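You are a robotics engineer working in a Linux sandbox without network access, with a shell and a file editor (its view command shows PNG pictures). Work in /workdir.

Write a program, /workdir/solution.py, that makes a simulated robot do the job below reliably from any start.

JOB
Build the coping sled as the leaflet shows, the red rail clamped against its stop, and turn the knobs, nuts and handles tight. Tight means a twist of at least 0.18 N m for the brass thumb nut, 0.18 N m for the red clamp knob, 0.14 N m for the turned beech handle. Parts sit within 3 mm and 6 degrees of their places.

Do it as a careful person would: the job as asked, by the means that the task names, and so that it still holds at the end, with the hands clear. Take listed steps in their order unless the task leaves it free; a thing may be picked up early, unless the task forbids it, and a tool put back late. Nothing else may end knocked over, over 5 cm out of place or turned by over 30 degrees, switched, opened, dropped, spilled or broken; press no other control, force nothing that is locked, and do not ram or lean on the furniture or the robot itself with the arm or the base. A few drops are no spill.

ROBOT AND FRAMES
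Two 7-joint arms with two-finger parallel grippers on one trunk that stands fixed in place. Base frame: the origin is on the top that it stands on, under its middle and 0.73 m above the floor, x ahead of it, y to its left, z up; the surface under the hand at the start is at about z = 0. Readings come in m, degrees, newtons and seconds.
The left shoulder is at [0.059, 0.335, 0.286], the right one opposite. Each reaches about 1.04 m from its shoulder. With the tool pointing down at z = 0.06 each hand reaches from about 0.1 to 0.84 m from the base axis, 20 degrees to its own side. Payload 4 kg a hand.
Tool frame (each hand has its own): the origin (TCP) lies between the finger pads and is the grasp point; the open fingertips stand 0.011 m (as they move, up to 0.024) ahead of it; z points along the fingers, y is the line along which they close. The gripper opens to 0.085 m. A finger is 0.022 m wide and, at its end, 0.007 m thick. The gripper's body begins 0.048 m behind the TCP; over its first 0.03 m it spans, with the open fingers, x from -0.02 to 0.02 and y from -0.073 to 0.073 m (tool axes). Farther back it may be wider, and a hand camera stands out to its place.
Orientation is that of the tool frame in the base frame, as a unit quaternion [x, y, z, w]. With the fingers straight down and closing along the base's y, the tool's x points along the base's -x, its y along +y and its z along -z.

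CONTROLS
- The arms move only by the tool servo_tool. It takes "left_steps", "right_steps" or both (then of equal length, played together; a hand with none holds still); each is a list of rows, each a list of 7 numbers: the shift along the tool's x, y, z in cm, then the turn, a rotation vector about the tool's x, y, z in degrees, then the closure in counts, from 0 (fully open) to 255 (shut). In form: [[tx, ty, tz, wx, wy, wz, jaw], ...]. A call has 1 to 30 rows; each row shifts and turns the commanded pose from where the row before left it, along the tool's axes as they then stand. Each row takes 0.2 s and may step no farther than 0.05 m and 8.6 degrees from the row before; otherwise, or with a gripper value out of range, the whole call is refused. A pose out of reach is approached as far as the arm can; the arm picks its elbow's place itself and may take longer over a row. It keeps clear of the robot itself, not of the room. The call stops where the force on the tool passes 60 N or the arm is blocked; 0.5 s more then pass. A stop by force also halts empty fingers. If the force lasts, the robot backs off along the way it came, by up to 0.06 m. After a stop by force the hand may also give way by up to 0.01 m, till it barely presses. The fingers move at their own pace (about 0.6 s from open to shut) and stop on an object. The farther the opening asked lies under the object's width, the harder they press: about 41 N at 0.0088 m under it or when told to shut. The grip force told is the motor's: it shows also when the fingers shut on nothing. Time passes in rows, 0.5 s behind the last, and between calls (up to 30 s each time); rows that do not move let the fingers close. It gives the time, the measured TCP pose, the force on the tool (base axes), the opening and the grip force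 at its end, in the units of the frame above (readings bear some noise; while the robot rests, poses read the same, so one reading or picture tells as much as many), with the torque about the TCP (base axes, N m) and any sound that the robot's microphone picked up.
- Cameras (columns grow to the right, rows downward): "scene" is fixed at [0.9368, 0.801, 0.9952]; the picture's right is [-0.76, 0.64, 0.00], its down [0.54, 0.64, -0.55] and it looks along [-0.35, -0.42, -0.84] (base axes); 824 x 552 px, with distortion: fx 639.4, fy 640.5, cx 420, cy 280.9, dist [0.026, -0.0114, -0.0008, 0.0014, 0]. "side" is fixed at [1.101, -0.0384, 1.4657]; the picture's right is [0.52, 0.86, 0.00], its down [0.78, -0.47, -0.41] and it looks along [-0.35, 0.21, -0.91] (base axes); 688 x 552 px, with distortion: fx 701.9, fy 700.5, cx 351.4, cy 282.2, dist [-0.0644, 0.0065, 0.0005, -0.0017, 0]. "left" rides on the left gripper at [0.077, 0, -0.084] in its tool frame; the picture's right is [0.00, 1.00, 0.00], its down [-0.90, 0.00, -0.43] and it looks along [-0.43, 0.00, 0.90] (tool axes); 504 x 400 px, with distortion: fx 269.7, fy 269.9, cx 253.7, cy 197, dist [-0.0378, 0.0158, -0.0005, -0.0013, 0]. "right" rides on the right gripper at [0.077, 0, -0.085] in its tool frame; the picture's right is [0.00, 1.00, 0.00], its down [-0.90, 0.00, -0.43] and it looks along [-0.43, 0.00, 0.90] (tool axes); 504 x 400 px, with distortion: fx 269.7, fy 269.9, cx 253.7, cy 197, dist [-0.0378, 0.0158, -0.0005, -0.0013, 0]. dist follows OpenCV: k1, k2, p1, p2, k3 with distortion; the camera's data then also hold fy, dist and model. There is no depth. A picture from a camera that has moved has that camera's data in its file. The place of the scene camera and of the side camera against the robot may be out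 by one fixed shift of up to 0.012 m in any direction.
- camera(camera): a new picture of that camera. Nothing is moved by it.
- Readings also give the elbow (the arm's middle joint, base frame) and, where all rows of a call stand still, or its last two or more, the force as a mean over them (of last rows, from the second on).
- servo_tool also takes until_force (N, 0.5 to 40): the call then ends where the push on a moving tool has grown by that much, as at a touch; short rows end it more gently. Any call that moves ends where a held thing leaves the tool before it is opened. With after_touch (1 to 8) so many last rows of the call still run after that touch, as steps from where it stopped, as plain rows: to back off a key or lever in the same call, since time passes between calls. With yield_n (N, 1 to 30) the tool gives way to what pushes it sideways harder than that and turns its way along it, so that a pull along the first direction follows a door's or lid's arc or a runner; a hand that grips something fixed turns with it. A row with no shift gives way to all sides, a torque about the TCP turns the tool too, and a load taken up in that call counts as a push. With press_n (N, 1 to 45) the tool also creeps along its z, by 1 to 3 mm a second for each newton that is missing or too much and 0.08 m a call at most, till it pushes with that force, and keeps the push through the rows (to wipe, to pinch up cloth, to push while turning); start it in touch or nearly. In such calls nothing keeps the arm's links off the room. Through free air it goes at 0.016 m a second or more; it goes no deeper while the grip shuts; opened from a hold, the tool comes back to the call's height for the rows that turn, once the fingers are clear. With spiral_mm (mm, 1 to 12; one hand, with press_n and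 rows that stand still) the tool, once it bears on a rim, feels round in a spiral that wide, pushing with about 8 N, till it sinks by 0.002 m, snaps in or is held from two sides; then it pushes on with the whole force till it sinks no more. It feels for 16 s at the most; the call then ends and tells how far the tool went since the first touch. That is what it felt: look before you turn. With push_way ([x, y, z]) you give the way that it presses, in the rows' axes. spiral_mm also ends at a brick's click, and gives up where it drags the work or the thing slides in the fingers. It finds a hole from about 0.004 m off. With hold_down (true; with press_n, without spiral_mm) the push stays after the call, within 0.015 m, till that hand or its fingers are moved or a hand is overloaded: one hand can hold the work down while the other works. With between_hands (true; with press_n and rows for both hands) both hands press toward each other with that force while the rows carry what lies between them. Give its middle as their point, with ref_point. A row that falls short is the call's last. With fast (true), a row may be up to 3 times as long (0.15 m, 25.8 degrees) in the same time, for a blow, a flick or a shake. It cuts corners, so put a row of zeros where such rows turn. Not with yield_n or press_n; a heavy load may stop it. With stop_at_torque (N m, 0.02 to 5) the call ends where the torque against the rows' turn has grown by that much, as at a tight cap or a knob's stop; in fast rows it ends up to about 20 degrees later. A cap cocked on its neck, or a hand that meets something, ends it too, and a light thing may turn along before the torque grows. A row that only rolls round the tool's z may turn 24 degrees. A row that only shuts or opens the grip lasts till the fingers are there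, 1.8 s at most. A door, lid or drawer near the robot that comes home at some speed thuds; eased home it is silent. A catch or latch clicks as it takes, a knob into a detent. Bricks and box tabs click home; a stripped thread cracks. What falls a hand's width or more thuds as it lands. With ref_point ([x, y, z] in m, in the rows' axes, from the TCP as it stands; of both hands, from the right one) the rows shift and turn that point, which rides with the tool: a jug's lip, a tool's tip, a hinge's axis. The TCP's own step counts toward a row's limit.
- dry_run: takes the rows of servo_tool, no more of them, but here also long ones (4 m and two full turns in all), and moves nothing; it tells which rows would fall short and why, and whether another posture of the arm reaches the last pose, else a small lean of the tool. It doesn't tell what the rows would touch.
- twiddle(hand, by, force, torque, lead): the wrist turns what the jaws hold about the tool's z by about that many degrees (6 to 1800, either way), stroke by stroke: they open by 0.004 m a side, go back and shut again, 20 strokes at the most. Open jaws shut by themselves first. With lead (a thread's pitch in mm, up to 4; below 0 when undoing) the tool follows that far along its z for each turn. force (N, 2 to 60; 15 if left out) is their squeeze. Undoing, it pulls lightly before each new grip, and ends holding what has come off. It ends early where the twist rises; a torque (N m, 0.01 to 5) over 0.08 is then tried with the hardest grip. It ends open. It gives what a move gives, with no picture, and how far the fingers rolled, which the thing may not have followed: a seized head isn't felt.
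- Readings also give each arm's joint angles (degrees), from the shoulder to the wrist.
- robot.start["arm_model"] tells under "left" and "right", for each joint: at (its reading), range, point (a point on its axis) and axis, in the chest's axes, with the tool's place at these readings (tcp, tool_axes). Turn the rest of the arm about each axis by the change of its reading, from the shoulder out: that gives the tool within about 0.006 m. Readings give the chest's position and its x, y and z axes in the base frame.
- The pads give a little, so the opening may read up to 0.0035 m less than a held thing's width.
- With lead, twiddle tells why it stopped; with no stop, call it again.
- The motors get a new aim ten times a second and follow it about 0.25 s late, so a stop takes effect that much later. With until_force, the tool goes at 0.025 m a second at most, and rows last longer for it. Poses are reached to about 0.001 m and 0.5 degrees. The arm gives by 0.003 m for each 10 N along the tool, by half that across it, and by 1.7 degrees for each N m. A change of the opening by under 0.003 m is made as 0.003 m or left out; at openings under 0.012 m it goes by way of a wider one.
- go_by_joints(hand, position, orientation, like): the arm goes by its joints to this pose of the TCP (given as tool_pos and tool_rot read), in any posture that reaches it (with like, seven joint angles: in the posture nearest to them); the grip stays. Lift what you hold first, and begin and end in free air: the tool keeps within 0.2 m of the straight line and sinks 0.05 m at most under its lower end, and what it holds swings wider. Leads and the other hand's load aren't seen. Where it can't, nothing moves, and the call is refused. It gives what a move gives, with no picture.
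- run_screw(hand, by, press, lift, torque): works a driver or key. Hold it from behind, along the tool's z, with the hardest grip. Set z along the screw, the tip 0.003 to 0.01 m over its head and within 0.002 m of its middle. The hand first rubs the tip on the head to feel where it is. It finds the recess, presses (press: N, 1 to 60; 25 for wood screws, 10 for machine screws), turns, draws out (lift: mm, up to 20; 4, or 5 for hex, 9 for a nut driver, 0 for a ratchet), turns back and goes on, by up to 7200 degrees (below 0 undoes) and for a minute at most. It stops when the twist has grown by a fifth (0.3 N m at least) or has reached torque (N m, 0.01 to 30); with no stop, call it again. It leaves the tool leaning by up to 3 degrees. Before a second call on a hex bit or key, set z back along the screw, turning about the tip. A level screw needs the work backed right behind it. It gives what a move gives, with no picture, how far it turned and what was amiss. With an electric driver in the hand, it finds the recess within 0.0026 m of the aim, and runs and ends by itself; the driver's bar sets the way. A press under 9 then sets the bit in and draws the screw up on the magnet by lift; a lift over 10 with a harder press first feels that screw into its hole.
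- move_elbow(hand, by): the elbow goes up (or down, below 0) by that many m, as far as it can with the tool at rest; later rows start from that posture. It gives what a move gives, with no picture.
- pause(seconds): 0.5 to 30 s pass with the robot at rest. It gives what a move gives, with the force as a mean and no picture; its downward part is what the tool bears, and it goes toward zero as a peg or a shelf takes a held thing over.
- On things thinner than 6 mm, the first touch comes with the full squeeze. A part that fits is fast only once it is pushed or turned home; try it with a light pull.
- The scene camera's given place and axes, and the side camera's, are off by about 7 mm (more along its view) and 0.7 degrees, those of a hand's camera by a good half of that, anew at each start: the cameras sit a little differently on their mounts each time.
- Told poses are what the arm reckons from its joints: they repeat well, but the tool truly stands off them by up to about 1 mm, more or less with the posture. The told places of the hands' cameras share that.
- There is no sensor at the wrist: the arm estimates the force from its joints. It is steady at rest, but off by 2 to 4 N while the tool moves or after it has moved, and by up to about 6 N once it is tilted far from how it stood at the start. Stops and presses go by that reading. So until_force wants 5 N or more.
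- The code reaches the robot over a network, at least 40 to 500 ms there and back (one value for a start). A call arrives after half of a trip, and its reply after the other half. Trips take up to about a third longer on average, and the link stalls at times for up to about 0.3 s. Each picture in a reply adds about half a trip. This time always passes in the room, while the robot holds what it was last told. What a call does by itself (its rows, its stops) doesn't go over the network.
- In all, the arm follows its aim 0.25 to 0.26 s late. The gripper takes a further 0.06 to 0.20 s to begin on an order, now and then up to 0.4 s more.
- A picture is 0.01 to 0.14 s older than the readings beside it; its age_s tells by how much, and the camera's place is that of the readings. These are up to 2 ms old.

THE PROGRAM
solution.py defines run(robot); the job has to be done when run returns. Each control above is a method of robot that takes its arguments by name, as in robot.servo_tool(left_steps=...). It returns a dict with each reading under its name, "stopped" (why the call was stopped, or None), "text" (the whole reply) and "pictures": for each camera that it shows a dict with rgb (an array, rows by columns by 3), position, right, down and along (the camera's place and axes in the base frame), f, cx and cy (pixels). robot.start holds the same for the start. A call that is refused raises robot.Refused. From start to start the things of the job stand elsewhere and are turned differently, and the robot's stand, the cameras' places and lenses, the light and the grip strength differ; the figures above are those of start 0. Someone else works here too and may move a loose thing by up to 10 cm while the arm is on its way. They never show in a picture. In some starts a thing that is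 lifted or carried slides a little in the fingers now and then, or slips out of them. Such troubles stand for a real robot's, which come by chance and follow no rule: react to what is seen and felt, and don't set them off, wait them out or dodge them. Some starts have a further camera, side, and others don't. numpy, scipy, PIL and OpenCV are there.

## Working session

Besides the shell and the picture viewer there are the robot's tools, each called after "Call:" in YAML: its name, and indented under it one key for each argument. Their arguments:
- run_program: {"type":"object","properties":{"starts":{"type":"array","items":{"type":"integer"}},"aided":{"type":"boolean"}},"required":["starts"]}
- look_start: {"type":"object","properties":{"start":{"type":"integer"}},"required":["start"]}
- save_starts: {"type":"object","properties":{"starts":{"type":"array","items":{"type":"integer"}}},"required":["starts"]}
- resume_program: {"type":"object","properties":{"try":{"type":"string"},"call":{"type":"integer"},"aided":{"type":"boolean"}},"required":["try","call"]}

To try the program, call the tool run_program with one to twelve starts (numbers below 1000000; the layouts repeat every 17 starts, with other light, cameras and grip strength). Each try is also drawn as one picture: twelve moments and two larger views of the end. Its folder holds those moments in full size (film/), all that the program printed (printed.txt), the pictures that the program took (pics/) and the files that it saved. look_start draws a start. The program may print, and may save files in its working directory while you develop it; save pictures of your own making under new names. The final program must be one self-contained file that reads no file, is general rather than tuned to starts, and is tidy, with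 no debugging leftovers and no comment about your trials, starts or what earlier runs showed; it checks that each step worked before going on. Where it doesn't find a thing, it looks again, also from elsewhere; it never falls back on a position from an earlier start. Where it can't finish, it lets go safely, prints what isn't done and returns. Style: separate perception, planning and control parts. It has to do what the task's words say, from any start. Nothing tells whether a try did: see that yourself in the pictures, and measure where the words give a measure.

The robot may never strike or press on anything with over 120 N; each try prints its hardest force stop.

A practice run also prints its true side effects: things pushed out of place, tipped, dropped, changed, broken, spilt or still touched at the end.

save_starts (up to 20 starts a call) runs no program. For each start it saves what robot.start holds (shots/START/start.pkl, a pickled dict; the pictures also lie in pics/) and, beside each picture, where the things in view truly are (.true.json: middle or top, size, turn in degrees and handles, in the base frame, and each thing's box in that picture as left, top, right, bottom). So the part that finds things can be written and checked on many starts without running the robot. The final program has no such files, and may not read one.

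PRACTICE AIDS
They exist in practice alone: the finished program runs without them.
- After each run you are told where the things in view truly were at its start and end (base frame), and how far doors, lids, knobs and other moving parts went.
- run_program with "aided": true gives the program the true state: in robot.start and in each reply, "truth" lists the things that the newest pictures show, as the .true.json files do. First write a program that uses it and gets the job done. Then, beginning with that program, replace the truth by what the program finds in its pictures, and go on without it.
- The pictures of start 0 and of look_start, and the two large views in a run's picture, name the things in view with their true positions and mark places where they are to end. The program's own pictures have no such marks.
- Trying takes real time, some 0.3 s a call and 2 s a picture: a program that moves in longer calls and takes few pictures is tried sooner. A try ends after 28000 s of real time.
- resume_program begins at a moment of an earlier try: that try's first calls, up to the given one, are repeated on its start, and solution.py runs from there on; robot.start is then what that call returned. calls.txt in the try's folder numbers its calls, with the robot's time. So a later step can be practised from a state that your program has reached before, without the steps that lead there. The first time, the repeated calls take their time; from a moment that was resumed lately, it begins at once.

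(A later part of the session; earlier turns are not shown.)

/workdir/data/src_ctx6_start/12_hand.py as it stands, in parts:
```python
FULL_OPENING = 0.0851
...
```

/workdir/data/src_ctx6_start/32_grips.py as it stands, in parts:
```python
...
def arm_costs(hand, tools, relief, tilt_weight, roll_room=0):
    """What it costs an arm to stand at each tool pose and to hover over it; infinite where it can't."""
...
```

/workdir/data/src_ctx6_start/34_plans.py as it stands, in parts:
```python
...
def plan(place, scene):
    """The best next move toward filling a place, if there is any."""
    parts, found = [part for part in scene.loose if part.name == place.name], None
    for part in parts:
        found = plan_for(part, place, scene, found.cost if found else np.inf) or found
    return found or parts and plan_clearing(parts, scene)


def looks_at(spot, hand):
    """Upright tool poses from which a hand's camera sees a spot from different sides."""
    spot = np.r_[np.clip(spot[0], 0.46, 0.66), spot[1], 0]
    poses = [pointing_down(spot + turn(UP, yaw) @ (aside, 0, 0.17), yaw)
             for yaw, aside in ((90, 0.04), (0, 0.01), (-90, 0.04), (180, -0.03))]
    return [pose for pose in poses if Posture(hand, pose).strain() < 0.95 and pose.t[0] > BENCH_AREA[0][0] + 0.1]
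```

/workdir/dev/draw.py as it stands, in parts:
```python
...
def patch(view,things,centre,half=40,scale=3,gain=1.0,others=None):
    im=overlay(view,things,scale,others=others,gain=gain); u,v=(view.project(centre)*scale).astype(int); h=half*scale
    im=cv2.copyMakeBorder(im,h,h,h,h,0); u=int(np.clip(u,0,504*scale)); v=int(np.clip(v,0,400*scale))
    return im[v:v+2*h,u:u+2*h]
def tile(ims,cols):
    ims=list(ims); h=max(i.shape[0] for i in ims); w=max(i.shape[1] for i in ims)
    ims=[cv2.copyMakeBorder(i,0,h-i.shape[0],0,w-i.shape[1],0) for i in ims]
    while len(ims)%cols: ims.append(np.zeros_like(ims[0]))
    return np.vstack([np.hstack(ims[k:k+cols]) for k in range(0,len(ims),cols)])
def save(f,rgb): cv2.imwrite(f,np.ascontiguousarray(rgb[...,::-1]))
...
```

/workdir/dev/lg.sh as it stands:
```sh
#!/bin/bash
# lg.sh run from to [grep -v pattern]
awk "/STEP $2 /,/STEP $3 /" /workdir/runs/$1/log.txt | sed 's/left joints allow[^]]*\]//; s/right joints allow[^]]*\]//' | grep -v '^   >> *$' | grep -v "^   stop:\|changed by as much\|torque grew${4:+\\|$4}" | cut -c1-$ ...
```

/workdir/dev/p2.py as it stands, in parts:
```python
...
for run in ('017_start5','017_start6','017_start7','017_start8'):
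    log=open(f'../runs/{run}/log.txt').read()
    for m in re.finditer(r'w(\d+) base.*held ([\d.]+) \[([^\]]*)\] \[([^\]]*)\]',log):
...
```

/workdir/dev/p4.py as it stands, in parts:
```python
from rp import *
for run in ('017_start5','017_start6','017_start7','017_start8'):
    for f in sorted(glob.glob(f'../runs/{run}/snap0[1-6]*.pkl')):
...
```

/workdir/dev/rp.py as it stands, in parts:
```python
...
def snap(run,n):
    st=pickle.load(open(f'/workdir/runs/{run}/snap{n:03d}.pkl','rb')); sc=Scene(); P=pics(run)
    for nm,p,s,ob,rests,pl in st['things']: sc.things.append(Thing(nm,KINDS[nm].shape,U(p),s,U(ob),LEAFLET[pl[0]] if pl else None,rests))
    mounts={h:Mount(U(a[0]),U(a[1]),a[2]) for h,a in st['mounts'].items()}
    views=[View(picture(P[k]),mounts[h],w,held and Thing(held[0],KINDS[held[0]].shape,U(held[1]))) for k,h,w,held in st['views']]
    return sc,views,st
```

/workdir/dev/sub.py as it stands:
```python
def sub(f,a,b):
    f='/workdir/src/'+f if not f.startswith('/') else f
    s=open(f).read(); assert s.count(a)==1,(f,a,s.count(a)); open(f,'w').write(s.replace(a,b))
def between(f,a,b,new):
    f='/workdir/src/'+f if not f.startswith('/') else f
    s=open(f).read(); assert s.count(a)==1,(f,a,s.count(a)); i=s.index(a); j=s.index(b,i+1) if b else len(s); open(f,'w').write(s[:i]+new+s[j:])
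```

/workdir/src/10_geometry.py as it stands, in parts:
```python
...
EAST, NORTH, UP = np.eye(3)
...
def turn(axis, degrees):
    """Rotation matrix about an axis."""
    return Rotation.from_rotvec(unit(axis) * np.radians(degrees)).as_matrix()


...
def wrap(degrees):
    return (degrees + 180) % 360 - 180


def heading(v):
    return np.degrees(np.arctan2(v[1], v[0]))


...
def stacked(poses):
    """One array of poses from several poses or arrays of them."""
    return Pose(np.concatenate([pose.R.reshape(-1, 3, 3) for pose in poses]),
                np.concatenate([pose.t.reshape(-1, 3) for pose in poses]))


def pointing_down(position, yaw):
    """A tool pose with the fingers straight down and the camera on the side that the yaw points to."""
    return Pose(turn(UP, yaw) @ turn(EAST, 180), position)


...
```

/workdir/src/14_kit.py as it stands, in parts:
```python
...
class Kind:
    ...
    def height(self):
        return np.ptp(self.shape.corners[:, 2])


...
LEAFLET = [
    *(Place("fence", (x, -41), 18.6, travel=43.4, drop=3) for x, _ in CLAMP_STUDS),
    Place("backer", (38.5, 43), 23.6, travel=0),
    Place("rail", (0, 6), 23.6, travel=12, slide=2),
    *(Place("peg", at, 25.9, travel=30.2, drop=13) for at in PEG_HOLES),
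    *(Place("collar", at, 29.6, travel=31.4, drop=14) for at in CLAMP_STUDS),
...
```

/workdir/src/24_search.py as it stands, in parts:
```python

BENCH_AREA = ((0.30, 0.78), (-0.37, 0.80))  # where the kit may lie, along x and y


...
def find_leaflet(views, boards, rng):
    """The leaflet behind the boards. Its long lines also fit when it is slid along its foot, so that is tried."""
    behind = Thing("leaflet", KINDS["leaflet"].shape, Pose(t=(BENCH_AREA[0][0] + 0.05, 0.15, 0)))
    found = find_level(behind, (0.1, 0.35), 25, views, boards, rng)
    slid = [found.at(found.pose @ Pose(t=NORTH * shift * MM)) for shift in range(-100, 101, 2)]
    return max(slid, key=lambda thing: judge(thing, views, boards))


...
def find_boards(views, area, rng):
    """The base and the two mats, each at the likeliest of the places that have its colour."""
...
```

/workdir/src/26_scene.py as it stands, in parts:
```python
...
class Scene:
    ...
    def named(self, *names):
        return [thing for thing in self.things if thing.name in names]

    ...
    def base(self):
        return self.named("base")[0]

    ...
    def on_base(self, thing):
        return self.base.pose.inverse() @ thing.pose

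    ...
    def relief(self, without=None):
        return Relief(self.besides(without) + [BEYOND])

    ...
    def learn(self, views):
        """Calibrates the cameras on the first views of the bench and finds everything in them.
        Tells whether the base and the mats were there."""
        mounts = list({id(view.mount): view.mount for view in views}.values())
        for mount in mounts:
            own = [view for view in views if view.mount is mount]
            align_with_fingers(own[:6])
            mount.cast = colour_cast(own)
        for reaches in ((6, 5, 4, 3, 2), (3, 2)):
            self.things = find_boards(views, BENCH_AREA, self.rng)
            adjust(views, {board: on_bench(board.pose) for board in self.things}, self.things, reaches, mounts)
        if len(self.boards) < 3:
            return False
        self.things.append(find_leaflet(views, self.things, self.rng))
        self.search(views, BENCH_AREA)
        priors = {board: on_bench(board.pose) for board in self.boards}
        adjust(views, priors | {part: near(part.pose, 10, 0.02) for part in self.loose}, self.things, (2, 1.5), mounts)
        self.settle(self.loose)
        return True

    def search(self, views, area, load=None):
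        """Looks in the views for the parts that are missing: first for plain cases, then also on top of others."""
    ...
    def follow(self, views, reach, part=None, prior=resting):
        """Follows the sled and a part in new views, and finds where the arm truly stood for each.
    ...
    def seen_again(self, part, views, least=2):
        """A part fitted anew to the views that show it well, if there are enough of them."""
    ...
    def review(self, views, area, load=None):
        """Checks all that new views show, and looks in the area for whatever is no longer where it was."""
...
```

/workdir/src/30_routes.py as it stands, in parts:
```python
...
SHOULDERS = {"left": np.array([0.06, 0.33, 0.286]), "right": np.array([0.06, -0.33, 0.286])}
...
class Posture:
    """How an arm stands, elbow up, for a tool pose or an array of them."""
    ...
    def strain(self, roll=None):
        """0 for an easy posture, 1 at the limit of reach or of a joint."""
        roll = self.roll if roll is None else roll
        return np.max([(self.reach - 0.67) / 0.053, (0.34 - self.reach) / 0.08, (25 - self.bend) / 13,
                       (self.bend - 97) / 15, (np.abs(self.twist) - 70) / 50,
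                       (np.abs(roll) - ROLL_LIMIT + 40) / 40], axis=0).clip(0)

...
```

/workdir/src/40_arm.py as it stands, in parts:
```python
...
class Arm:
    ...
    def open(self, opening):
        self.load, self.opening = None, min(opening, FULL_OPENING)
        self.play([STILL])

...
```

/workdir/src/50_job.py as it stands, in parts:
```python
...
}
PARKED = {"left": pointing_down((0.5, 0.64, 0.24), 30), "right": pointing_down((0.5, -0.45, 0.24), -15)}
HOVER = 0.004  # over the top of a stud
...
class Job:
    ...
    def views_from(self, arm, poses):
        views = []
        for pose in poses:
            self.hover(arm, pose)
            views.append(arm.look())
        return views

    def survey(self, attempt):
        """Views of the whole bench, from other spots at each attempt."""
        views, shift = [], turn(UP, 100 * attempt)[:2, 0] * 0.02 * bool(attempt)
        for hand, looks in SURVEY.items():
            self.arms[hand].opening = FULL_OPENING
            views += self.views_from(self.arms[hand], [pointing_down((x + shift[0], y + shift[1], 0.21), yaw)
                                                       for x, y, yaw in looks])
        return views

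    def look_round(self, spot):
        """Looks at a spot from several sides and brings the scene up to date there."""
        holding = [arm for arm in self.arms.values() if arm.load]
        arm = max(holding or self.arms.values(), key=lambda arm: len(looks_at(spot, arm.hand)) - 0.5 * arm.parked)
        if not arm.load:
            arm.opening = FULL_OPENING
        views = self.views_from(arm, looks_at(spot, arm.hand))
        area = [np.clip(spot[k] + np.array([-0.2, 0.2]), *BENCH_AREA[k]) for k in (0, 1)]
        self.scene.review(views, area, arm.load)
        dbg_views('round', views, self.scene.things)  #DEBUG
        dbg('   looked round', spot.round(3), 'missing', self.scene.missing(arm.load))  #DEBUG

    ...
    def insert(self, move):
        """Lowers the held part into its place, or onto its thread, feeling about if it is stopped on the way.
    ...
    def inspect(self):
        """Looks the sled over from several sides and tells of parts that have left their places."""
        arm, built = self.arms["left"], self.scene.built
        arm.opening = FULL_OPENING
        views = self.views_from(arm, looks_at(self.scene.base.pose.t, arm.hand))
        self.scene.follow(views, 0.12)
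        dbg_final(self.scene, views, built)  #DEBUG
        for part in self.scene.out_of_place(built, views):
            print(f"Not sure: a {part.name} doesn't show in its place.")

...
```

View /workdir/dev/o.png

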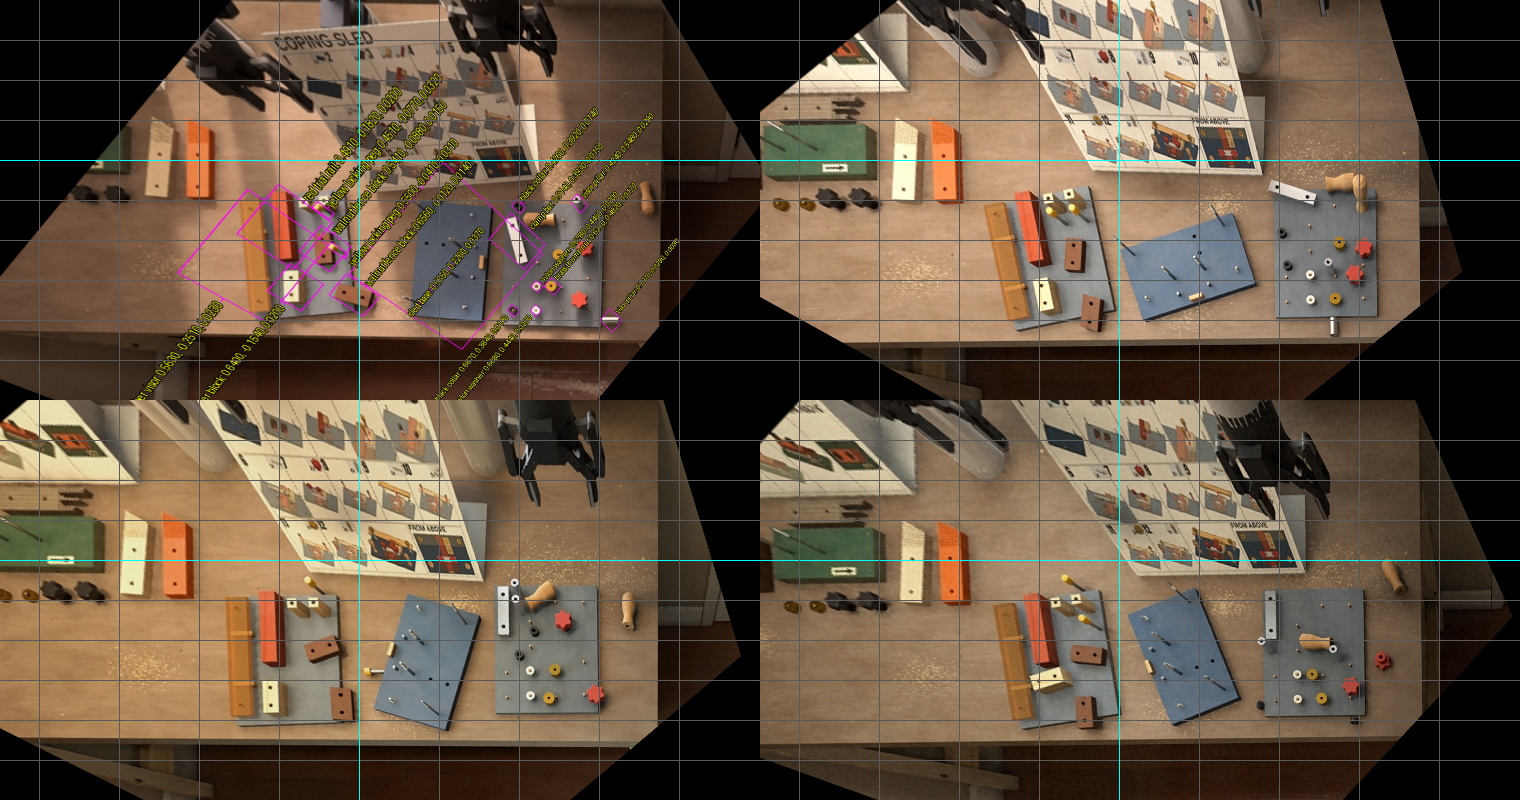

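```bash
cd /workdir; export OMP_NUM_THREADS=1 OPENBLAS_NUM_THREADS=1; python3 - <<'E'
import sys; sys.path.insert(0,'/workdir/dev')
from sub import *
s=open('src/34_plans.py').read(); i=s.index('def looks_at(')
open('src/34_plans.py','w').write(s[:i]+'''def looks_at(spot, hand, relief):
    """Upright tool poses from which a hand's camera sees a spot from different sides, well off anything tall."""
    looks = []
    for yaw, aside in ((90, 0.04), (0, 0.01), (-90, 0.04), (180, -0.03)):
        over = np.r_[np.clip(spot[0], 0.28, 0.66), spot[1], 0.17] + turn(UP, yaw) @ (aside, 0, 0)
        poses = stacked([pointing_down(over + ahead * EAST, yaw) for ahead in np.arange(0, 0.2, 0.02)])
        free = (Posture(hand, poses).strain() < 0.95) & (relief.height(poses.t, 170) < 0.15)
        looks += [poses[k] for k in np.flatnonzero(free)[:1]]
    return looks
''')
sub('24_search.py','''BENCH_AREA = ((0.30, 0.78), (-0.37, 0.80))  # where the kit may lie, along x and y
''','''KIT_AREA = ((0.30, 0.78), (-0.37, 0.80))  # where the kit is laid out, along x and y
BENCH_AREA = ((0.15, 0.78), (-0.37, 0.80))  # where a part may roll to
''')
sub('24_search.py','BENCH_AREA[0][0] + 0.05','KIT_AREA[0][0] + 0.05')
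sub('26_scene.py','find_boards(views, BENCH_AREA,','find_boards(views, KIT_AREA,')
sub('26_scene.py','self.search(views, BENCH_AREA)','self.search(views, KIT_AREA)')
sub('50_job.py','''        arm = max(holding or self.arms.values(), key=lambda arm: len(looks_at(spot, arm.hand)) - 0.5 * arm.parked)
        if not arm.load:
            arm.opening = FULL_OPENING
        views = self.views_from(arm, looks_at(spot, arm.hand))
''','''        looks = {arm: looks_at(spot, arm.hand, self.scene.relief()) for arm in holding or self.arms.values()}
        arm = max(looks, key=lambda arm: len(looks[arm]) - 0.5 * arm.parked)
        views = self.views_from(arm, looks[arm])
''')
sub('50_job.py','''        views = []
        for pose in poses:''','''        views = []
        if not arm.load:
            arm.opening = FULL_OPENING
        for pose in poses:''')
sub('50_job.py','''            self.arms[hand].opening = FULL_OPENING
            views += self.views_from(self.arms[hand], [pointing_down((x + shift[0], y + shift[1], 0.21), yaw)
                                                       for x, y, yaw in looks])
''','''            poses = [pointing_down((x + shift[0], y + shift[1], 0.21), yaw) for x, y, yaw in looks]
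            if self.scene.named("leaflet"):
                poses = looks_at(BACK_CORNERS[hand] + shift, hand, self.scene.relief()) + poses
            views += self.views_from(self.arms[hand], poses)
''')
sub('50_job.py','''        """Views of the whole bench, from other spots at each attempt."""''','''        """Views of the whole bench, from other spots at each attempt; beside the leaflet too, once that is found."""''')
sub('50_job.py','''PARKED = {''','''BACK_CORNERS = {"left": (0.3, 0.58), "right": (0.3, -0.24)}
PARKED = {''')
sub('50_job.py','''        arm, built = self.arms["left"], self.scene.built
        arm.opening = FULL_OPENING
        views = self.views_from(arm, looks_at(self.scene.base.pose.t, arm.hand))
''','''        arm, built = self.arms["left"], self.scene.built
        views = self.views_from(arm, looks_at(self.scene.base.pose.t, arm.hand, self.scene.relief()))
''')
E
cd dev; cat > p7.py <<'E'
from rp import *
import time
sc,vs,st=snap('018_start28',78); R=sc.relief()
for spot in ((0.398,0.563),(0.3,0.58),(0.3,-0.24),(0.36,0.2),(0.56,0.17),(0.36,-0.1),(0.75,0.7),(0.74,0.1),(0.7,-0.3)):
    print(spot,{h:[(*p.t[:2].round(2).tolist(),round(heading(p.R[:,0]))) for p in looks_at(np.array(spot),h,R)] for h in SHOULDERS})
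t=time.time(); sc.review(vs,[np.array([0.2,0.6]),np.array([0.36,0.76])]); print([(h.pose.t.round(3),round(h.pose.tilt),round(h.score,2)) for h in sc.named('handle')],time.time()-t)
m=plan(LEAFLET[19],sc); print(m and (m.cost,m.hand,m.goal.place and 'place',m.end.tilt,180-(m.start@m.grip).tilt,180-(m.end@m.grip).tilt,m.take_gap,m.width))
E
python3 p7.py
```

```text
(0.398, 0.563) {'left': [(0.4, 0.6, 90), (0.41, 0.56, 0), (0.46, 0.52, -90), (0.43, 0.56, 180)], 'right': []}
(0.3, 0.58) {'left': [(0.3, 0.62, 90), (0.31, 0.58, 0), (0.42, 0.54, -90), (0.33, 0.58, 180)], 'right': []}
(0.3, -0.24) {'left': [(0.44, -0.2, 90), (0.31, -0.24, 0), (0.3, -0.28, -90), (0.33, -0.24, 180)], 'right': [(0.44, -0.2, 90), (0.31, -0.24, 0), (0.3, -0.28, -90)]}
(0.36, 0.2) {'left': [(0.46, 0.24, 90), (0.45, 0.2, 0), (0.46, 0.16, -90)], 'right': [(0.45, 0.2, 0), (0.46, 0.16, -90), (0.45, 0.2, 180)]}
(0.56, 0.17) {'left': [(0.56, 0.21, 90), (0.57, 0.17, 0), (0.56, 0.13, -90)], 'right': [(0.56, 0.13, -90)]}
(0.36, -0.1) {'left': [(0.44, -0.06, 90), (0.45, -0.1, 0), (0.44, -0.14, -90), (0.45, -0.1, 180)], 'right': [(0.44, -0.06, 90), (0.45, -0.1, 0), (0.44, -0.14, -90), (0.45, -0.1, 180)]}
(0.75, 0.7) {'left': [(0.66, 0.66, -90)], 'right': []}
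(0.74, 0.1) {'left': [(0.66, 0.14, 90), (0.67, 0.1, 0), (0.66, 0.06, -90)], 'right': []}
(0.7, -0.3) {'left': [], 'right': [(0.66, -0.26, 90), (0.67, -0.3, 0), (0.66, -0.34, -90)]}
[(array([0.663, 0.085, 0.051]), 0, np.float64(0.61)), (array([0.238, 0.546, 0.016]), 89, np.float64(0.75))] 0.7440025806427002
(np.float64(4.050614500224234), 'left', None, np.float64(0.0), np.float64(44.37513761547282), np.float64(44.99999999995498), np.float64(0.008), np.float64(0.032))
```

```bash
cd /workdir; for s in 26 27 29; do echo == $s; grep -v 'fly\|aim\|   w[0-9]\|gripped\|stroke\|>>\|screw from\|seen True\|twists\|final' runs/018_start$s/log.txt | awk '/STEP/{printf "\n%s %s %s:",$2,$3,$5; next} /move/{printf " [%s tilt %s %s %s]", $3,$(NF>20?9:8),"",""; next} /in: above/{printf " in%s",$3; next} {printf " {%s}",$0}' | cut -c1-200; grep -h "final" runs/018_start$s/log.txt | grep -v None | sed 's/np.float64//; s/array//' | awk '{printf "%s ", $2; for(i=1;i<=NF;i++) if($i=="seen"){for(j=i+1;j<=NF;j++) printf "%s",$j}; printf "; "}'; echo; done
```

```text
== 26
 {learnt; missing {}}
0 fence 48.4: [fence tilt 0  ] in-0.5
1 fence 113.3: [fence tilt 15  ] in4.0
2 backer 149.4: [backer tilt 0  ] in-0.0
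3 rail 180.4: [rail tilt 0  ] in0.1
4 peg 219.5: [peg tilt tilt  ] in1.5
5 peg 250.6: [peg tilt tilt  ] in1.4
6 collar 280.9: [collar tilt 46  ] in-0.4
7 collar 317.1: [collar tilt sc  ] in12.4
8 bar 350.3: [bar tilt sc  ] in-0.3
9 knob 385.2: [knob tilt sc  ] in7.8 {   tight with -29 deg to go, above 1.1}
10 knob 512.4: [knob tilt sc  ] {   looked round [0.598 0.667 0.019] missing {}} [knob tilt sc  ] [knob tilt sc  ] in7.4 {   tight with -39 deg to go, above -0.1}
11 pillar 728.0: [pillar tilt sc  ] in-0.1
12 pillar 759.0: [pillar tilt sc  ] in-0.0
13 visor 789.2: [visor tilt 0  ] in0.0
14 washer 823.8: [washer tilt sc  ] in2.3
15 washer 855.9: [washer tilt sc  ] in2.5
16 nut 883.6: [nut tilt sc  ] in5.4 {   tight with -200 deg to go, above -4.3}
17 nut 1037.0: [nut tilt sc  ] {   looked round [0.597 0.666 0.013] missing {}} [nut tilt sc  ] [nut tilt sc  ] in5.5 {   tight with -160 deg to go, above -4.3}
18 handle 1278.2: [handle tilt sc  ] [handle tilt sc  ] in8.8 {   tight with -26 deg to go, above 3.5}
19 handle 1425.6: [handle tilt sc  ] [handle tilt sc  ] in9.3 {   tight with -51 deg to go, above 1.4}
rail ((0.85),([0.8,0.2,0.3])); peg ((0.66),([0.5,-0.,0.])); bar ((0.72),([0.3,0.1,0.1])); knob ((0.72),([0.4,0.2,1.])); knob ((0.73),([0.3,0.1,0.7])); visor ((0.66),([0.4,0.1,0.3])); nut ((0.7),([0.3,-0.,0.3])); nut ((0.61),([0.7,0.3,0.4])); handle ((0.63),([0.2,0.2,0.3])); handle ((0.69),([0.7,0.4,0.2])); 
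== 27
 {learnt; missing {}}
0 fence 59.2: [fence tilt 0  ] in-0.3
1 fence 127.3: [fence tilt 0  ] in-0.0
2 backer 175.1: [backer tilt 0  ] in0.2
3 rail 211.8: [rail tilt 0  ] in0.2
4 peg 258.2: [peg tilt 85  ] in29.1 in29.6 in29.7 in5.0
5 peg 328.0: [peg tilt sc  ] {   looked round [ 0.551 -0.085  0.015] missing {}} [peg tilt 82  ] in6.5
6 collar 429.5: [collar tilt sc  ] in-0.2
7 collar 471.0: [collar tilt sc  ] in0.4
8 bar 512.7: [bar tilt sc  ] in0.4
9 knob 555.0: [knob tilt sc  ] in6.9 {   tight with -35 deg to go, above 1.4}
10 knob 697.0: [knob tilt sc  ] [knob tilt sc  ] in7.5 {   tight with -35 deg to go, above 1.4}
11 pillar 882.1: [pillar tilt 0  ] in1.0
12 pillar 921.1: [pillar tilt sc  ] in0.1
13 visor 958.7: [visor tilt 0  ] in21.3 in0.1
14 washer 1009.5: [washer tilt 0  ] in1.9
15 washer 1046.8: [washer tilt sc  ] in2.4
16 nut 1083.3: [nut tilt sc  ] in6.3 {   tight with -80 deg to go, above -4.0}
17 nut 1246.5: [nut tilt sc  ] in5.4 {   tight with -81 deg to go, above -4.3}
18 handle 1408.9: [handle tilt sc  ] in8.9 {   tight with -7 deg to go, above 5.5}
19 handle 1498.8: [handle tilt sc  ] {   MISHAP the handle or the base isn't where it was} {   looked round [0.459 0.563 0.024] missing {}} [handle tilt sc  ] [handle tilt sc  ] in9.2 {   tight with -
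backer ((0.85),([0.9,0.,0.2])); rail ((0.84),([0.6,0.1,0.4])); peg ((0.71),([0.5,-0.1,0.])); bar ((0.74),([0.8,-0.2,0.3])); knob ((0.72),([0.5,0.,1.3])); knob ((0.69),([0.1,-0.,1.])); visor ((0.68),([0.8,0.4,0.2])); nut ((0.74),([0.4,0.1,0.4])); nut ((0.68),([0.2,0.1,0.3])); handle ((0.65),([0.2,0.2,0.2])); handle ((0.62),([0.5,0.,0.2])); 
== 29
 {learnt; missing {}}
0 fence 49.5: [fence tilt 0  ] in0.1
1 fence 113.0: [fence tilt 0  ] in0.6
2 backer 150.8: [backer tilt 0  ] in-0.5
3 rail 189.2: [rail tilt 0  ] in-0.3
4 peg 223.8: [peg tilt tilt  ] in2.4
5 peg 255.1: [peg tilt 2  ] in7.3 in7.2 in7.0 in7.1 {   left peg seen False 0.31 caught True misses [ 0.4 -0.4  0.1]} {   looked round [0.57  0.236 0.026] missing {}} [backer tilt sc  ] in0.0 {   look
6 collar 367.5: [collar tilt sc  ] in0.2
7 collar 412.6: [collar tilt sc  ] in13.1 {   looked round [0.601 0.158 0.029] missing {}}
8 bar 463.2: [bar tilt sc  ] in0.3
9 knob 495.7: [knob tilt sc  ] in7.0 {   tight with -31 deg to go, above 0.5}
10 knob 626.2: [knob tilt sc  ] {   looked round [0.577 0.656 0.019] missing {}} [knob tilt sc  ] [knob tilt sc  ] in7.3 {   tight with -40 deg to go, above 1.0}
11 pillar 869.0: [pillar tilt sc  ] in-0.5
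12 pillar 900.7: [pillar tilt sc  ] in-0.5
13 visor 933.6: [visor tilt 0  ] in0.5
14 washer 968.4: [washer tilt 0  ] in2.3
15 washer 1002.1: [washer tilt 0  ] in3.2
16 nut 1032.2: [nut tilt sc  ] in5.4 {   tight with -121 deg to go, above -5.2}
17 nut 1193.9: [nut tilt sc  ] in5.4 {   tight with -150 deg to go, above -4.4}
18 handle 1351.1: [handle tilt sc  ] [handle tilt sc  ] in9.0 {   tight with -50 deg to go, above 1.3}
19 handle 1481.1: [handle tilt sc  ] [handle tilt sc  ] in9.7 {   tight with -16 deg to go, above 8.8}
fence ((0.63),([0.9,0.5,0.3])); rail ((0.74),([0.5,1.1,0.9])); peg ((0.59),([0.3,-0.1,0.5])); bar ((0.72),([0.6,0.,0.1])); knob ((0.7),([0.5,0.5,0.8])); knob ((0.67),([0.5,0.6,1.1])); visor ((0.78),([0.5,0.3,0.2])); nut ((0.7),([0.5,0.5,0.7])); nut ((0.75),([0.3,0.5,0.2])); handle ((0.7),([0.3,0.3,0.2])); handle ((0.73),([0.2,0.6,0.2])); 
```

```bash
cd /workdir; python3 - <<'E'
import sys; sys.path.insert(0,'/workdir/dev')
from sub import *
sub('34_plans.py','''        poses = stacked([pointing_down(over + ahead * EAST, yaw) for ahead in np.arange(0, 0.2, 0.02)])
        free = (Posture(hand, poses).strain() < 0.95) & (relief.height(poses.t, 170) < 0.15)
''','''        poses = stacked([pointing_down(over + x * EAST, yaw) for x in sorted(np.arange(-0.1, 0.2, 0.02), key=abs)])
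        free = (arm_costs(hand, poses, relief, 0) < 1) & (relief.height(poses.t, 170) < 0.15)
''')
E
W=180 dev/lg.sh 018_start29 2 6 "fly\|>>" | grep -v "^STEP" | tail -n +7 | cut -c1-165; W=180 dev/lg.sh 018_start27 4 5 "fly\|>>" | cut -c1-165
```

```text
   in: above -0.5 (depth -1.0 travel 0) side [0.2 0.3] F [-2.7  0.8  1.7]
   w012 base 0.67/202 [ 0.1 -0.  -0. ] [-0.  0.  0.] slack [ 0.6  1.2 -0.2] | backer 0.87 [ 0.1 -0.4  0.6] [-0.2  0.   0.3]
   left backer seen True 0.87 caught False misses [0.4 0.2 0.2]
  t=189 move rail [ 0.496 -0.178  0.019] tilt 0 sc 0.85 left c1.4 tilts 0/0 w36 gaps 8/4 drop 0 -> place
   w013 base 0.53/6 [ 0.  0. -0.] [ 0. -0. -0.] slack [-0.2  0.9 -0. ] | rail 0.77 [-1.   0.4  0. ] [-0.   0.4 -0. ]
   gripped w 35.9/36.1 F 26.6 off [-0.5 -0.3 -0.5]
   w014 base 0.63/185 [-0.3  0.2  0. ] [-0. -0. -0.] slack [-0.   1.5 -0.3] | held 0.78 [-0.4 -0.1 -0.4] [-0.  -0.3  0.1]
   w015 base 0.65/156 [ 0.1 -0.1  0. ] [0. 0. 0.] slack [ 0.1  0.9 -0.3] | held 0.77 [ 0.  -0.  -0.1] [ 0.   0.1 -0. ]
   aim miss [-0.16  0.35] [-0.42 -0.01 -0.46]
   in: above -0.3 (depth -1.0 travel 12) side [-0.3 -0.5] F [-2.3  0.4  1.3]
   w016 base 0.64/157 [-0.2 -0.  -0. ] [-0.   0.   0.1] slack [ 0.   1.1 -0.3] | rail 0.79 [ 0.3 -0.2  0.9] [-0.1 -0.2  0.2]
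   left rail seen True 0.79 caught False misses [0.5 0.5 0.2]
  t=224 move peg [ 0.487 -0.043  0.03 ] tilt 0 sc 0.72 left c0.2 tilts 0/0 w15 gaps 8/4 drop 2 -> place
   w017 base 0.73/121 [ 0.  -0.4 -0. ] [ 0.  -0.   0.2] slack [ 0.4  0.6 -0.2] | peg 0.60 [0.  0.4 0. ] [ 0.5 -0.7  0. ]
   gripped w 15.6/15.4 F 27.2 off [ 0.1 -0.3 -0. ]
   w018 base 0.73/212 [-0.2 -0.2  0. ] [-0.   0.  -0.2] slack [-0.4  0.5 -0. ] | held 0.54 [0.1 0.  0. ] [-0.  0.  0.]
   w019 base 0.67/168 [-0.4 -0.   0. ] [ 0. -0. -0.] slack [-0.7  0.8  0.2] | held 0.52 [0.1 0.  0. ] [-0.   0.2  0. ]
   aim miss [-0.54 -0.23] [-0.08  0.14 -0.09]
   in: above 2.4 (depth 2.0 travel 30.2) side [-0.3  0.7] F [-1.8  0.1  1.2]
   w020 base 0.67/190 [0.2 0.1 0. ] [-0. -0.  0.] slack [-0.5  1.  -0.1] | peg 0.52 [ 0.4 -0.1 -2.1] [ 0.3 -0.4 -0. ]
   left peg seen True 0.52 caught False misses [0.3 0.3 0.4]
  t=255 move peg [ 0.386 -0.091  0.021] tilt 2 sc 0.75 left c0.2 tilts 2/0 w15 gaps 8/4 drop 2 -> place
   w021 base 0.73/56 [-0.   0.7 -0. ] [0.  0.  0.4] slack [-0.1  0.5  0.1] | peg 0.62 [ 0.1  0.5 -0. ] [ 0.2 -0.4  0. ]
   gripped w 16.0/15.4 F 27.3 off [-0.   0.5 -0.4]
   w022 base 0.68/188 [ 0.5 -0.7  0. ] [-0.   0.  -0.2] slack [-0.2  0.7  0. ] | held 0.37 [-0.2  0.  -0.1] [-0.   0.1  0. ]
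   w023 base 0.64/167 [-0.3 -0.   0. ] [-0.  0. -0.] slack [-0.5  1.  -0.3] | held 0.35 [-0.2  0.1 -0.1] [-0.  -0.1 -0. ]
   aim miss [0.41 0.08] [-0.02  0.25  0.03]
   in: above 7.3 (depth 2.3 travel 30.2) side [-0.3 -0.2] F [-1.5 -0.4  1.3]
   w024 base 0.50/139 [ 0.1 -0.1  0. ] [0. 0. 0.] slack [-0.5  0.8 -0.1] | held 0.43 [ 0.1 -0.   0. ] [0.  0.2 0. ]
   aim miss [ 0.66 -0.73] [-0.25  0.03 -0.07]
   in: above 7.2 (depth 2.3 travel 30.2) side [ 0.6 -0.6] F [-1.7  0.2 -0.3]
   w025 base 0.48/139 [0.1 0.1 0. ] [ 0.  0. -0.] slack [-0.1  0.9 -0.2] | held 0.42 [ 0.1 -0.   0. ] [0. 0. 0.]
   aim miss [-0.05  0.53] [ 0.3   0.09 -0.1 ]
   in: above 7.0 (depth 2.3 travel 30.2) side [ 1.7 -0.1] F [-2.2 -0.4  1.6]
   w026 base 0.50/139 [ 0. -0.  0.] [-0.  0. -0.] slack [-0.5  0.9 -0.3] | held 0.44 [ 0. -0.  0.] [ 0.  -0.2  0. ]
   aim miss [-0.25 -0.22] [-0.06 -0.42 -0.18]
   in: above 7.1 (depth 2.3 travel 30.2) side [-0.7  0.1] F [-2.1  0.   2. ]
   w027 base 0.58/189 [ 0. -0. -0.] [-0.  -0.  -0.1] slack [-0.2  0.7 -0. ] | peg 0.31 [ 1.1 -0.3 -7.5] [ 0.2  0.2 -0.1]
   left peg seen False 0.31 caught True misses [ 0.4 -0.4  0.1]
   looked round [0.57  0.236 0.026] missing {}
  t=322 move backer [0.576 0.217 0.023] tilt 0 sc 0.75 left c1.2 tilts 0/0 w76 gaps 5/4 drop 0 -> place
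   w031 base 0.65/217 [-0.5 -0.1 -0. ] [ 0.  -0.   0.1] slack [-0.3  0.8 -0.1] | backer 0.77 [-0.9 -0.2  0.1] [-0.3  0.4 -0.1]
   gripped w 76.0/76.0 F 26.6 off [ 0.1 -0.4  1. ]
   w032 base 0.68/189 [-0.  -0.1  0. ] [-0. -0. -0.] slack [0.3 0.3 0.7] | held 0.53 [-0.1 -0.  -0.2] [ 0.1  0.4 -0.2]
   w033 base 0.51/83 [-0.3  0.2 -0. ] [ 0. -0.  0.] slack [-0.3  0.7  0. ] | held 0.59 [ 0.  -0.  -0.1] [ 0.  -0.  -0.2]
   aim miss [0.68 0.44] [ 0.15 -0.14 -0.2 ]
   in: above 0.0 (depth -1.0 travel 0) side [ 0.1 -1.1] F [-2.2  0.7  1.1]
   w034 base 0.66/216 [ 0.3 -0.2  0. ] [-0.  0.  0.] slack [-0.6  0.8 -0.2] | backer 0.80 [0.4 0.4 0.6] [-0.3  0.2  0. ]
   left backer seen True 0.80 caught False misses [0.5 0.6 0.1]
   looked round [0.577 0.216 0.024] missing {}
STEP 4 peg clock 258.2 real 391 cpu 41
  t=258 move peg [ 0.361 -0.105  0.006] tilt 85 sc 0.61 right c2.8 tilts 40/45 w15 gaps 8/4 drop 5 -> place
   w017 base 0.00/0 [ 0.  0. -0.] [ 0.  0. -0.] slack [ 0.2 -0.2 -0.6] | peg 0.50 [-0.1  0.1  0. ] [-0.1 -1.3 -0.2]
   gripped w 15.6/15.4 F 41.2 off [0.4 0.3 0.3]
   w018 base 0.69/151 [-0.   0.5  0. ] [ 0.   0.  -0.1] slack [ 0.1 -0.1 -0.5] | held 0.55 [-0.2  0.  -0. ] [-0.  -0.1 -0. ]
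   w019 base 0.63/178 [ 0.2 -0.1  0. ] [ 0. -0.  0.] slack [ 0.4 -0.1 -0.4] | held 0.53 [-0.1 -0.  -0. ] [ 0.  0. -0.]
   aim miss [0.06 0.04] [-0.04 -0.07  0.  ]
   in: above 29.1 (depth 4.9 travel 30.2) side [0.6 0.2] F [-2.2  0.2  4.5]
   w020 base 0.65/179 [-0.2 -0.2  0. ] [-0.  0.  0.] slack [ 0.1 -0.  -0.3] | held 0.52 [ 0. -0.  0.] [-0.  -0.1 -0. ]
   aim miss [0.05 0.4 ] [0.13 0.19 0.42]
   in: above 29.6 (depth 4.9 travel 30.2) side [0.8 0.7] F [-0.6  1.3  5.8]
   w021 base 0.65/182 [ 0.1  0.1 -0. ] [ 0.  0. -0.] slack [ 0.3  0.1 -0. ] | held 0.48 [-0.1 -0.  -0. ] [-0.  -0.3 -0. ]
   aim miss [-0.46 -0.24] [-0.24 -0.3  -0.24]
   in: above 29.7 (depth 4.9 travel 30.2) side [0.6 1.5] F [-1.9 -0.5  7. ]
   w022 base 0.65/177 [-0.1 -0.1  0. ] [ 0. -0. -0.] slack [ 0.2 -0.  -0.2] | held 0.55 [0. 0. 0.] [-0.   0.1 -0. ]
   aim miss [0.27 0.42] [-0.02 -0.37 -0.38]
   in: above 5.0 (depth 4.9 travel 30.2) side [-0.8 -1.3] F [-2.7  1.3  4.5]
   w023 base 0.66/165 [ 0.2  0.2 -0. ] [-0.  0. -0.] slack [ 0.1 -0.1 -0.3] | peg 0.59 [ 1.4  1.8 -5. ] [-0.  -0.4  0. ]
   left peg seen True 0.59 caught False misses [0.4 0.  0. ]
STEP 5 peg clock 328.0 real 490 cpu 44
```

```bash
cd /workdir/dev; export OMP_NUM_THREADS=1 OPENBLAS_NUM_THREADS=1; cat > p5.py <<'E'
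from rp import *
run='018_start29'; ims=[]
for n in (16,18,19,20,22,23,24,27,28,31):
    sc,vs,st=snap(run,n); sc.follow(vs,0.04); v=vs[0]; b=sc.named('backer')[0]
    s=sc.seen_again(b,vs,1); o=s and sc.on_base(s)
    print(n,'backer',s and (round(float(s.score),2),(o.t*1000).round(1),round(wrap(2*heading(o.R[:,0]))/2,1)), [(sc.on_base(p).t*1000).round(1) for p in sc.named('peg') if p.place])
    im=patch(v,sc.named('backer','peg','rail')+([v.load] if v.load else []),b.pose.t+0.015*UP,80,2,1.5,others=sc.things); cv2.putText(im,str(n),(5,15),0,0.6,(255,255,0),1); ims.append(im)
save('o.png',tile(ims,5))
E
python3 p5.py
```

```text
16 backer None []
18 backer (0.84, array([39., 43., 24.]), np.float64(0.0)) []
19 backer (0.82, array([39. , 43. , 23.9]), np.float64(0.1)) []
20 backer (0.83, array([38.6, 43.2, 23.9]), np.float64(-0.6)) []
22 backer (0.8, array([38.8, 43.3, 24.1]), np.float64(-0.7)) [array([38.6, 22.3, 26.2])]
23 backer (0.83, array([38.5, 43.3, 23.6]), np.float64(-0.8)) [array([38.6, 22.3, 26.2])]
24 backer (0.82, array([37.6, 42.9, 23.5]), np.float64(1.8)) [array([38.6, 22.3, 26.2])]
27 backer (0.78, array([37.7, 43.9, 24.1]), np.float64(4.1)) [array([38.6, 22.3, 26.2])]
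28 backer (0.75, array([37.5, 43.9, 24.3]), np.float64(4.2)) [array([38.6, 22.3, 26.2])]
31 backer (0.81, array([37.8, 43.8, 24.3]), np.float64(4.0)) [array([38.6, 22.3, 26.2])]
```

View /workdir/dev/o.png

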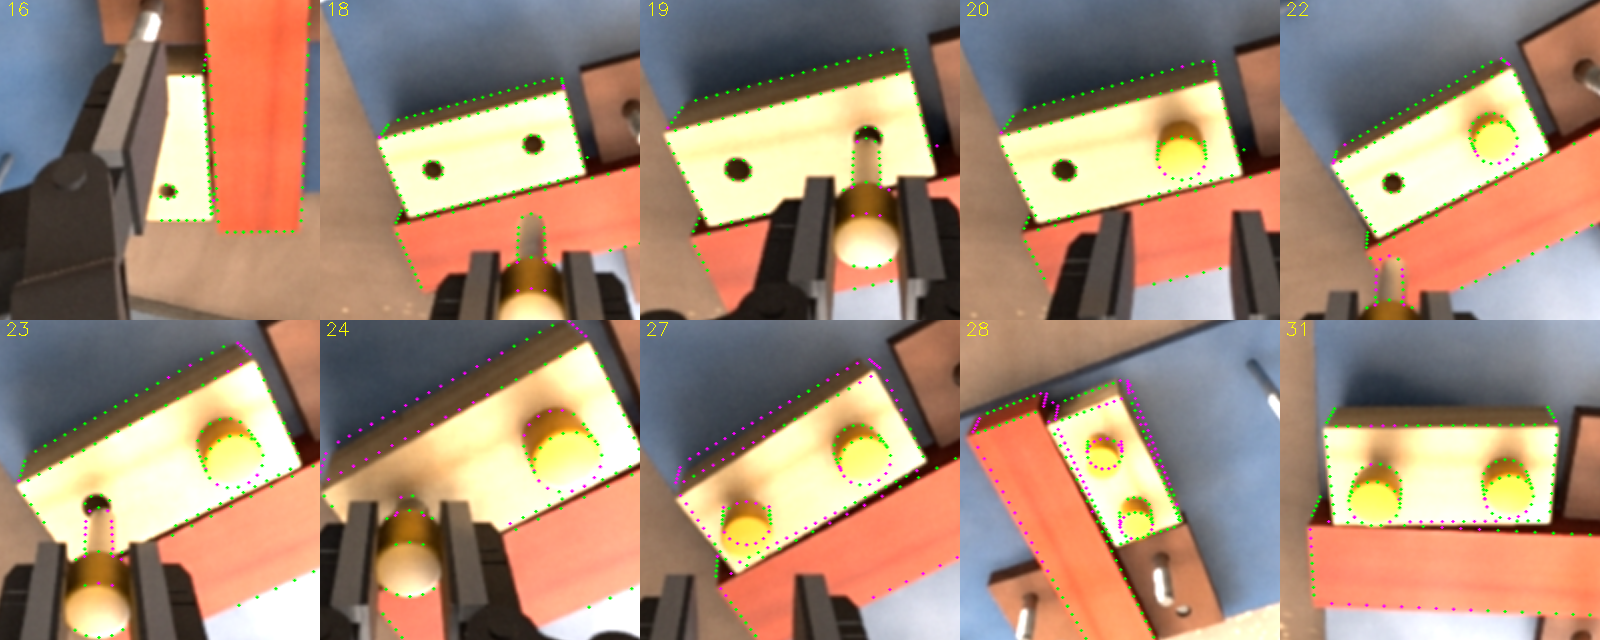

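```bash
cd /workdir/dev; export OMP_NUM_THREADS=1 OPENBLAS_NUM_THREADS=1; cat > p8.py <<'E'
from rp import *
ims=[]
for run in ('017_start5','017_start7','017_start8','018_start26','018_start27','018_start28','018_start29'):
    log=open(f'../runs/{run}/log.txt').read()
    for blk in re.findall(r'move peg[^\n]*place\n.*?in: above ([\d.-]+)',log,re.S)[:0]: pass
    for m in re.finditer(r'move peg[^\n]*-> place\n((?:(?!move ).)*?)in: above ([\d.-]+)',log,re.S):
        ws=re.findall(r'w(\d+) base[^\n]*held',m.group(1))
        n=int(ws[0]); sc,vs,st=snap(run,n); v=vs[0]; l=v.load
        im=patch(v,[l],l.pose((0,0,-0.006)),34,3,1.5,others=[])[:,32:-32].copy()
        cv2.putText(im,f'{run[-2:]}/{n} {m.group(2)}',(2,12),0,0.4,(255,255,255),1); ims.append(im)
        print(run,n,m.group(2),'tilt in tool',np.round(np.degrees(v.held.pose.axis),1),(v.held.pose.t*1000).round(1))
save('o.png',cv2.resize(tile(ims,7),None,fx=1.6,fy=1.6,interpolation=cv2.INTER_CUBIC))
E
python3 p8.py
```

```text
017_start5 27 2.7 tilt in tool [  0.2   0.  -57.3] [-0.2 -0.  32.4]
017_start5 36 8.1 tilt in tool [ 42.    0.1 -38.9] [-7.5  0.  30.7]
017_start7 18 1.6 tilt in tool [  0.    0.  -57.3] [ 0.4 -0.  31.7]
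017_start7 22 3.0 tilt in tool [ 14.7   0.  -55.4] [-4.8 -0.  32.9]
017_start8 18 4.0 tilt in tool [ 14.5   0.  -55.4] [-5.  -0.  33.4]
017_start8 22 29.2 tilt in tool [ -0.7   0.  -57.3] [ 0.3 -0.1 32.4]
018_start26 18 1.5 tilt in tool [  0.3   0.  -57.3] [-0.4 -0.  31.7]
018_start26 22 1.4 tilt in tool [-14.8   0.1 -55.4] [10.  -0.1 33.3]
018_start27 18 29.1 tilt in tool [ 40.6  -0.  -40.4] [-6.1  0.  34.7]
018_start27 32 6.5 tilt in tool [-28.5   0.  -49.7] [ 2.1 -0.  32.2]
018_start28 18 1.6 tilt in tool [  0.3   0.  -57.3] [-0.4 -0.  32.3]
018_start28 22 2.1 tilt in tool [  0.4   0.  -57.3] [-0.2 -0.1 32.4]
018_start29 18 2.4 tilt in tool [ -0.   -0.  -57.3] [ 0.2  0.  32.3]
018_start29 22 7.3 tilt in tool [ -0.1  -0.  -57.3] [-0.2  0.  31.8]
```

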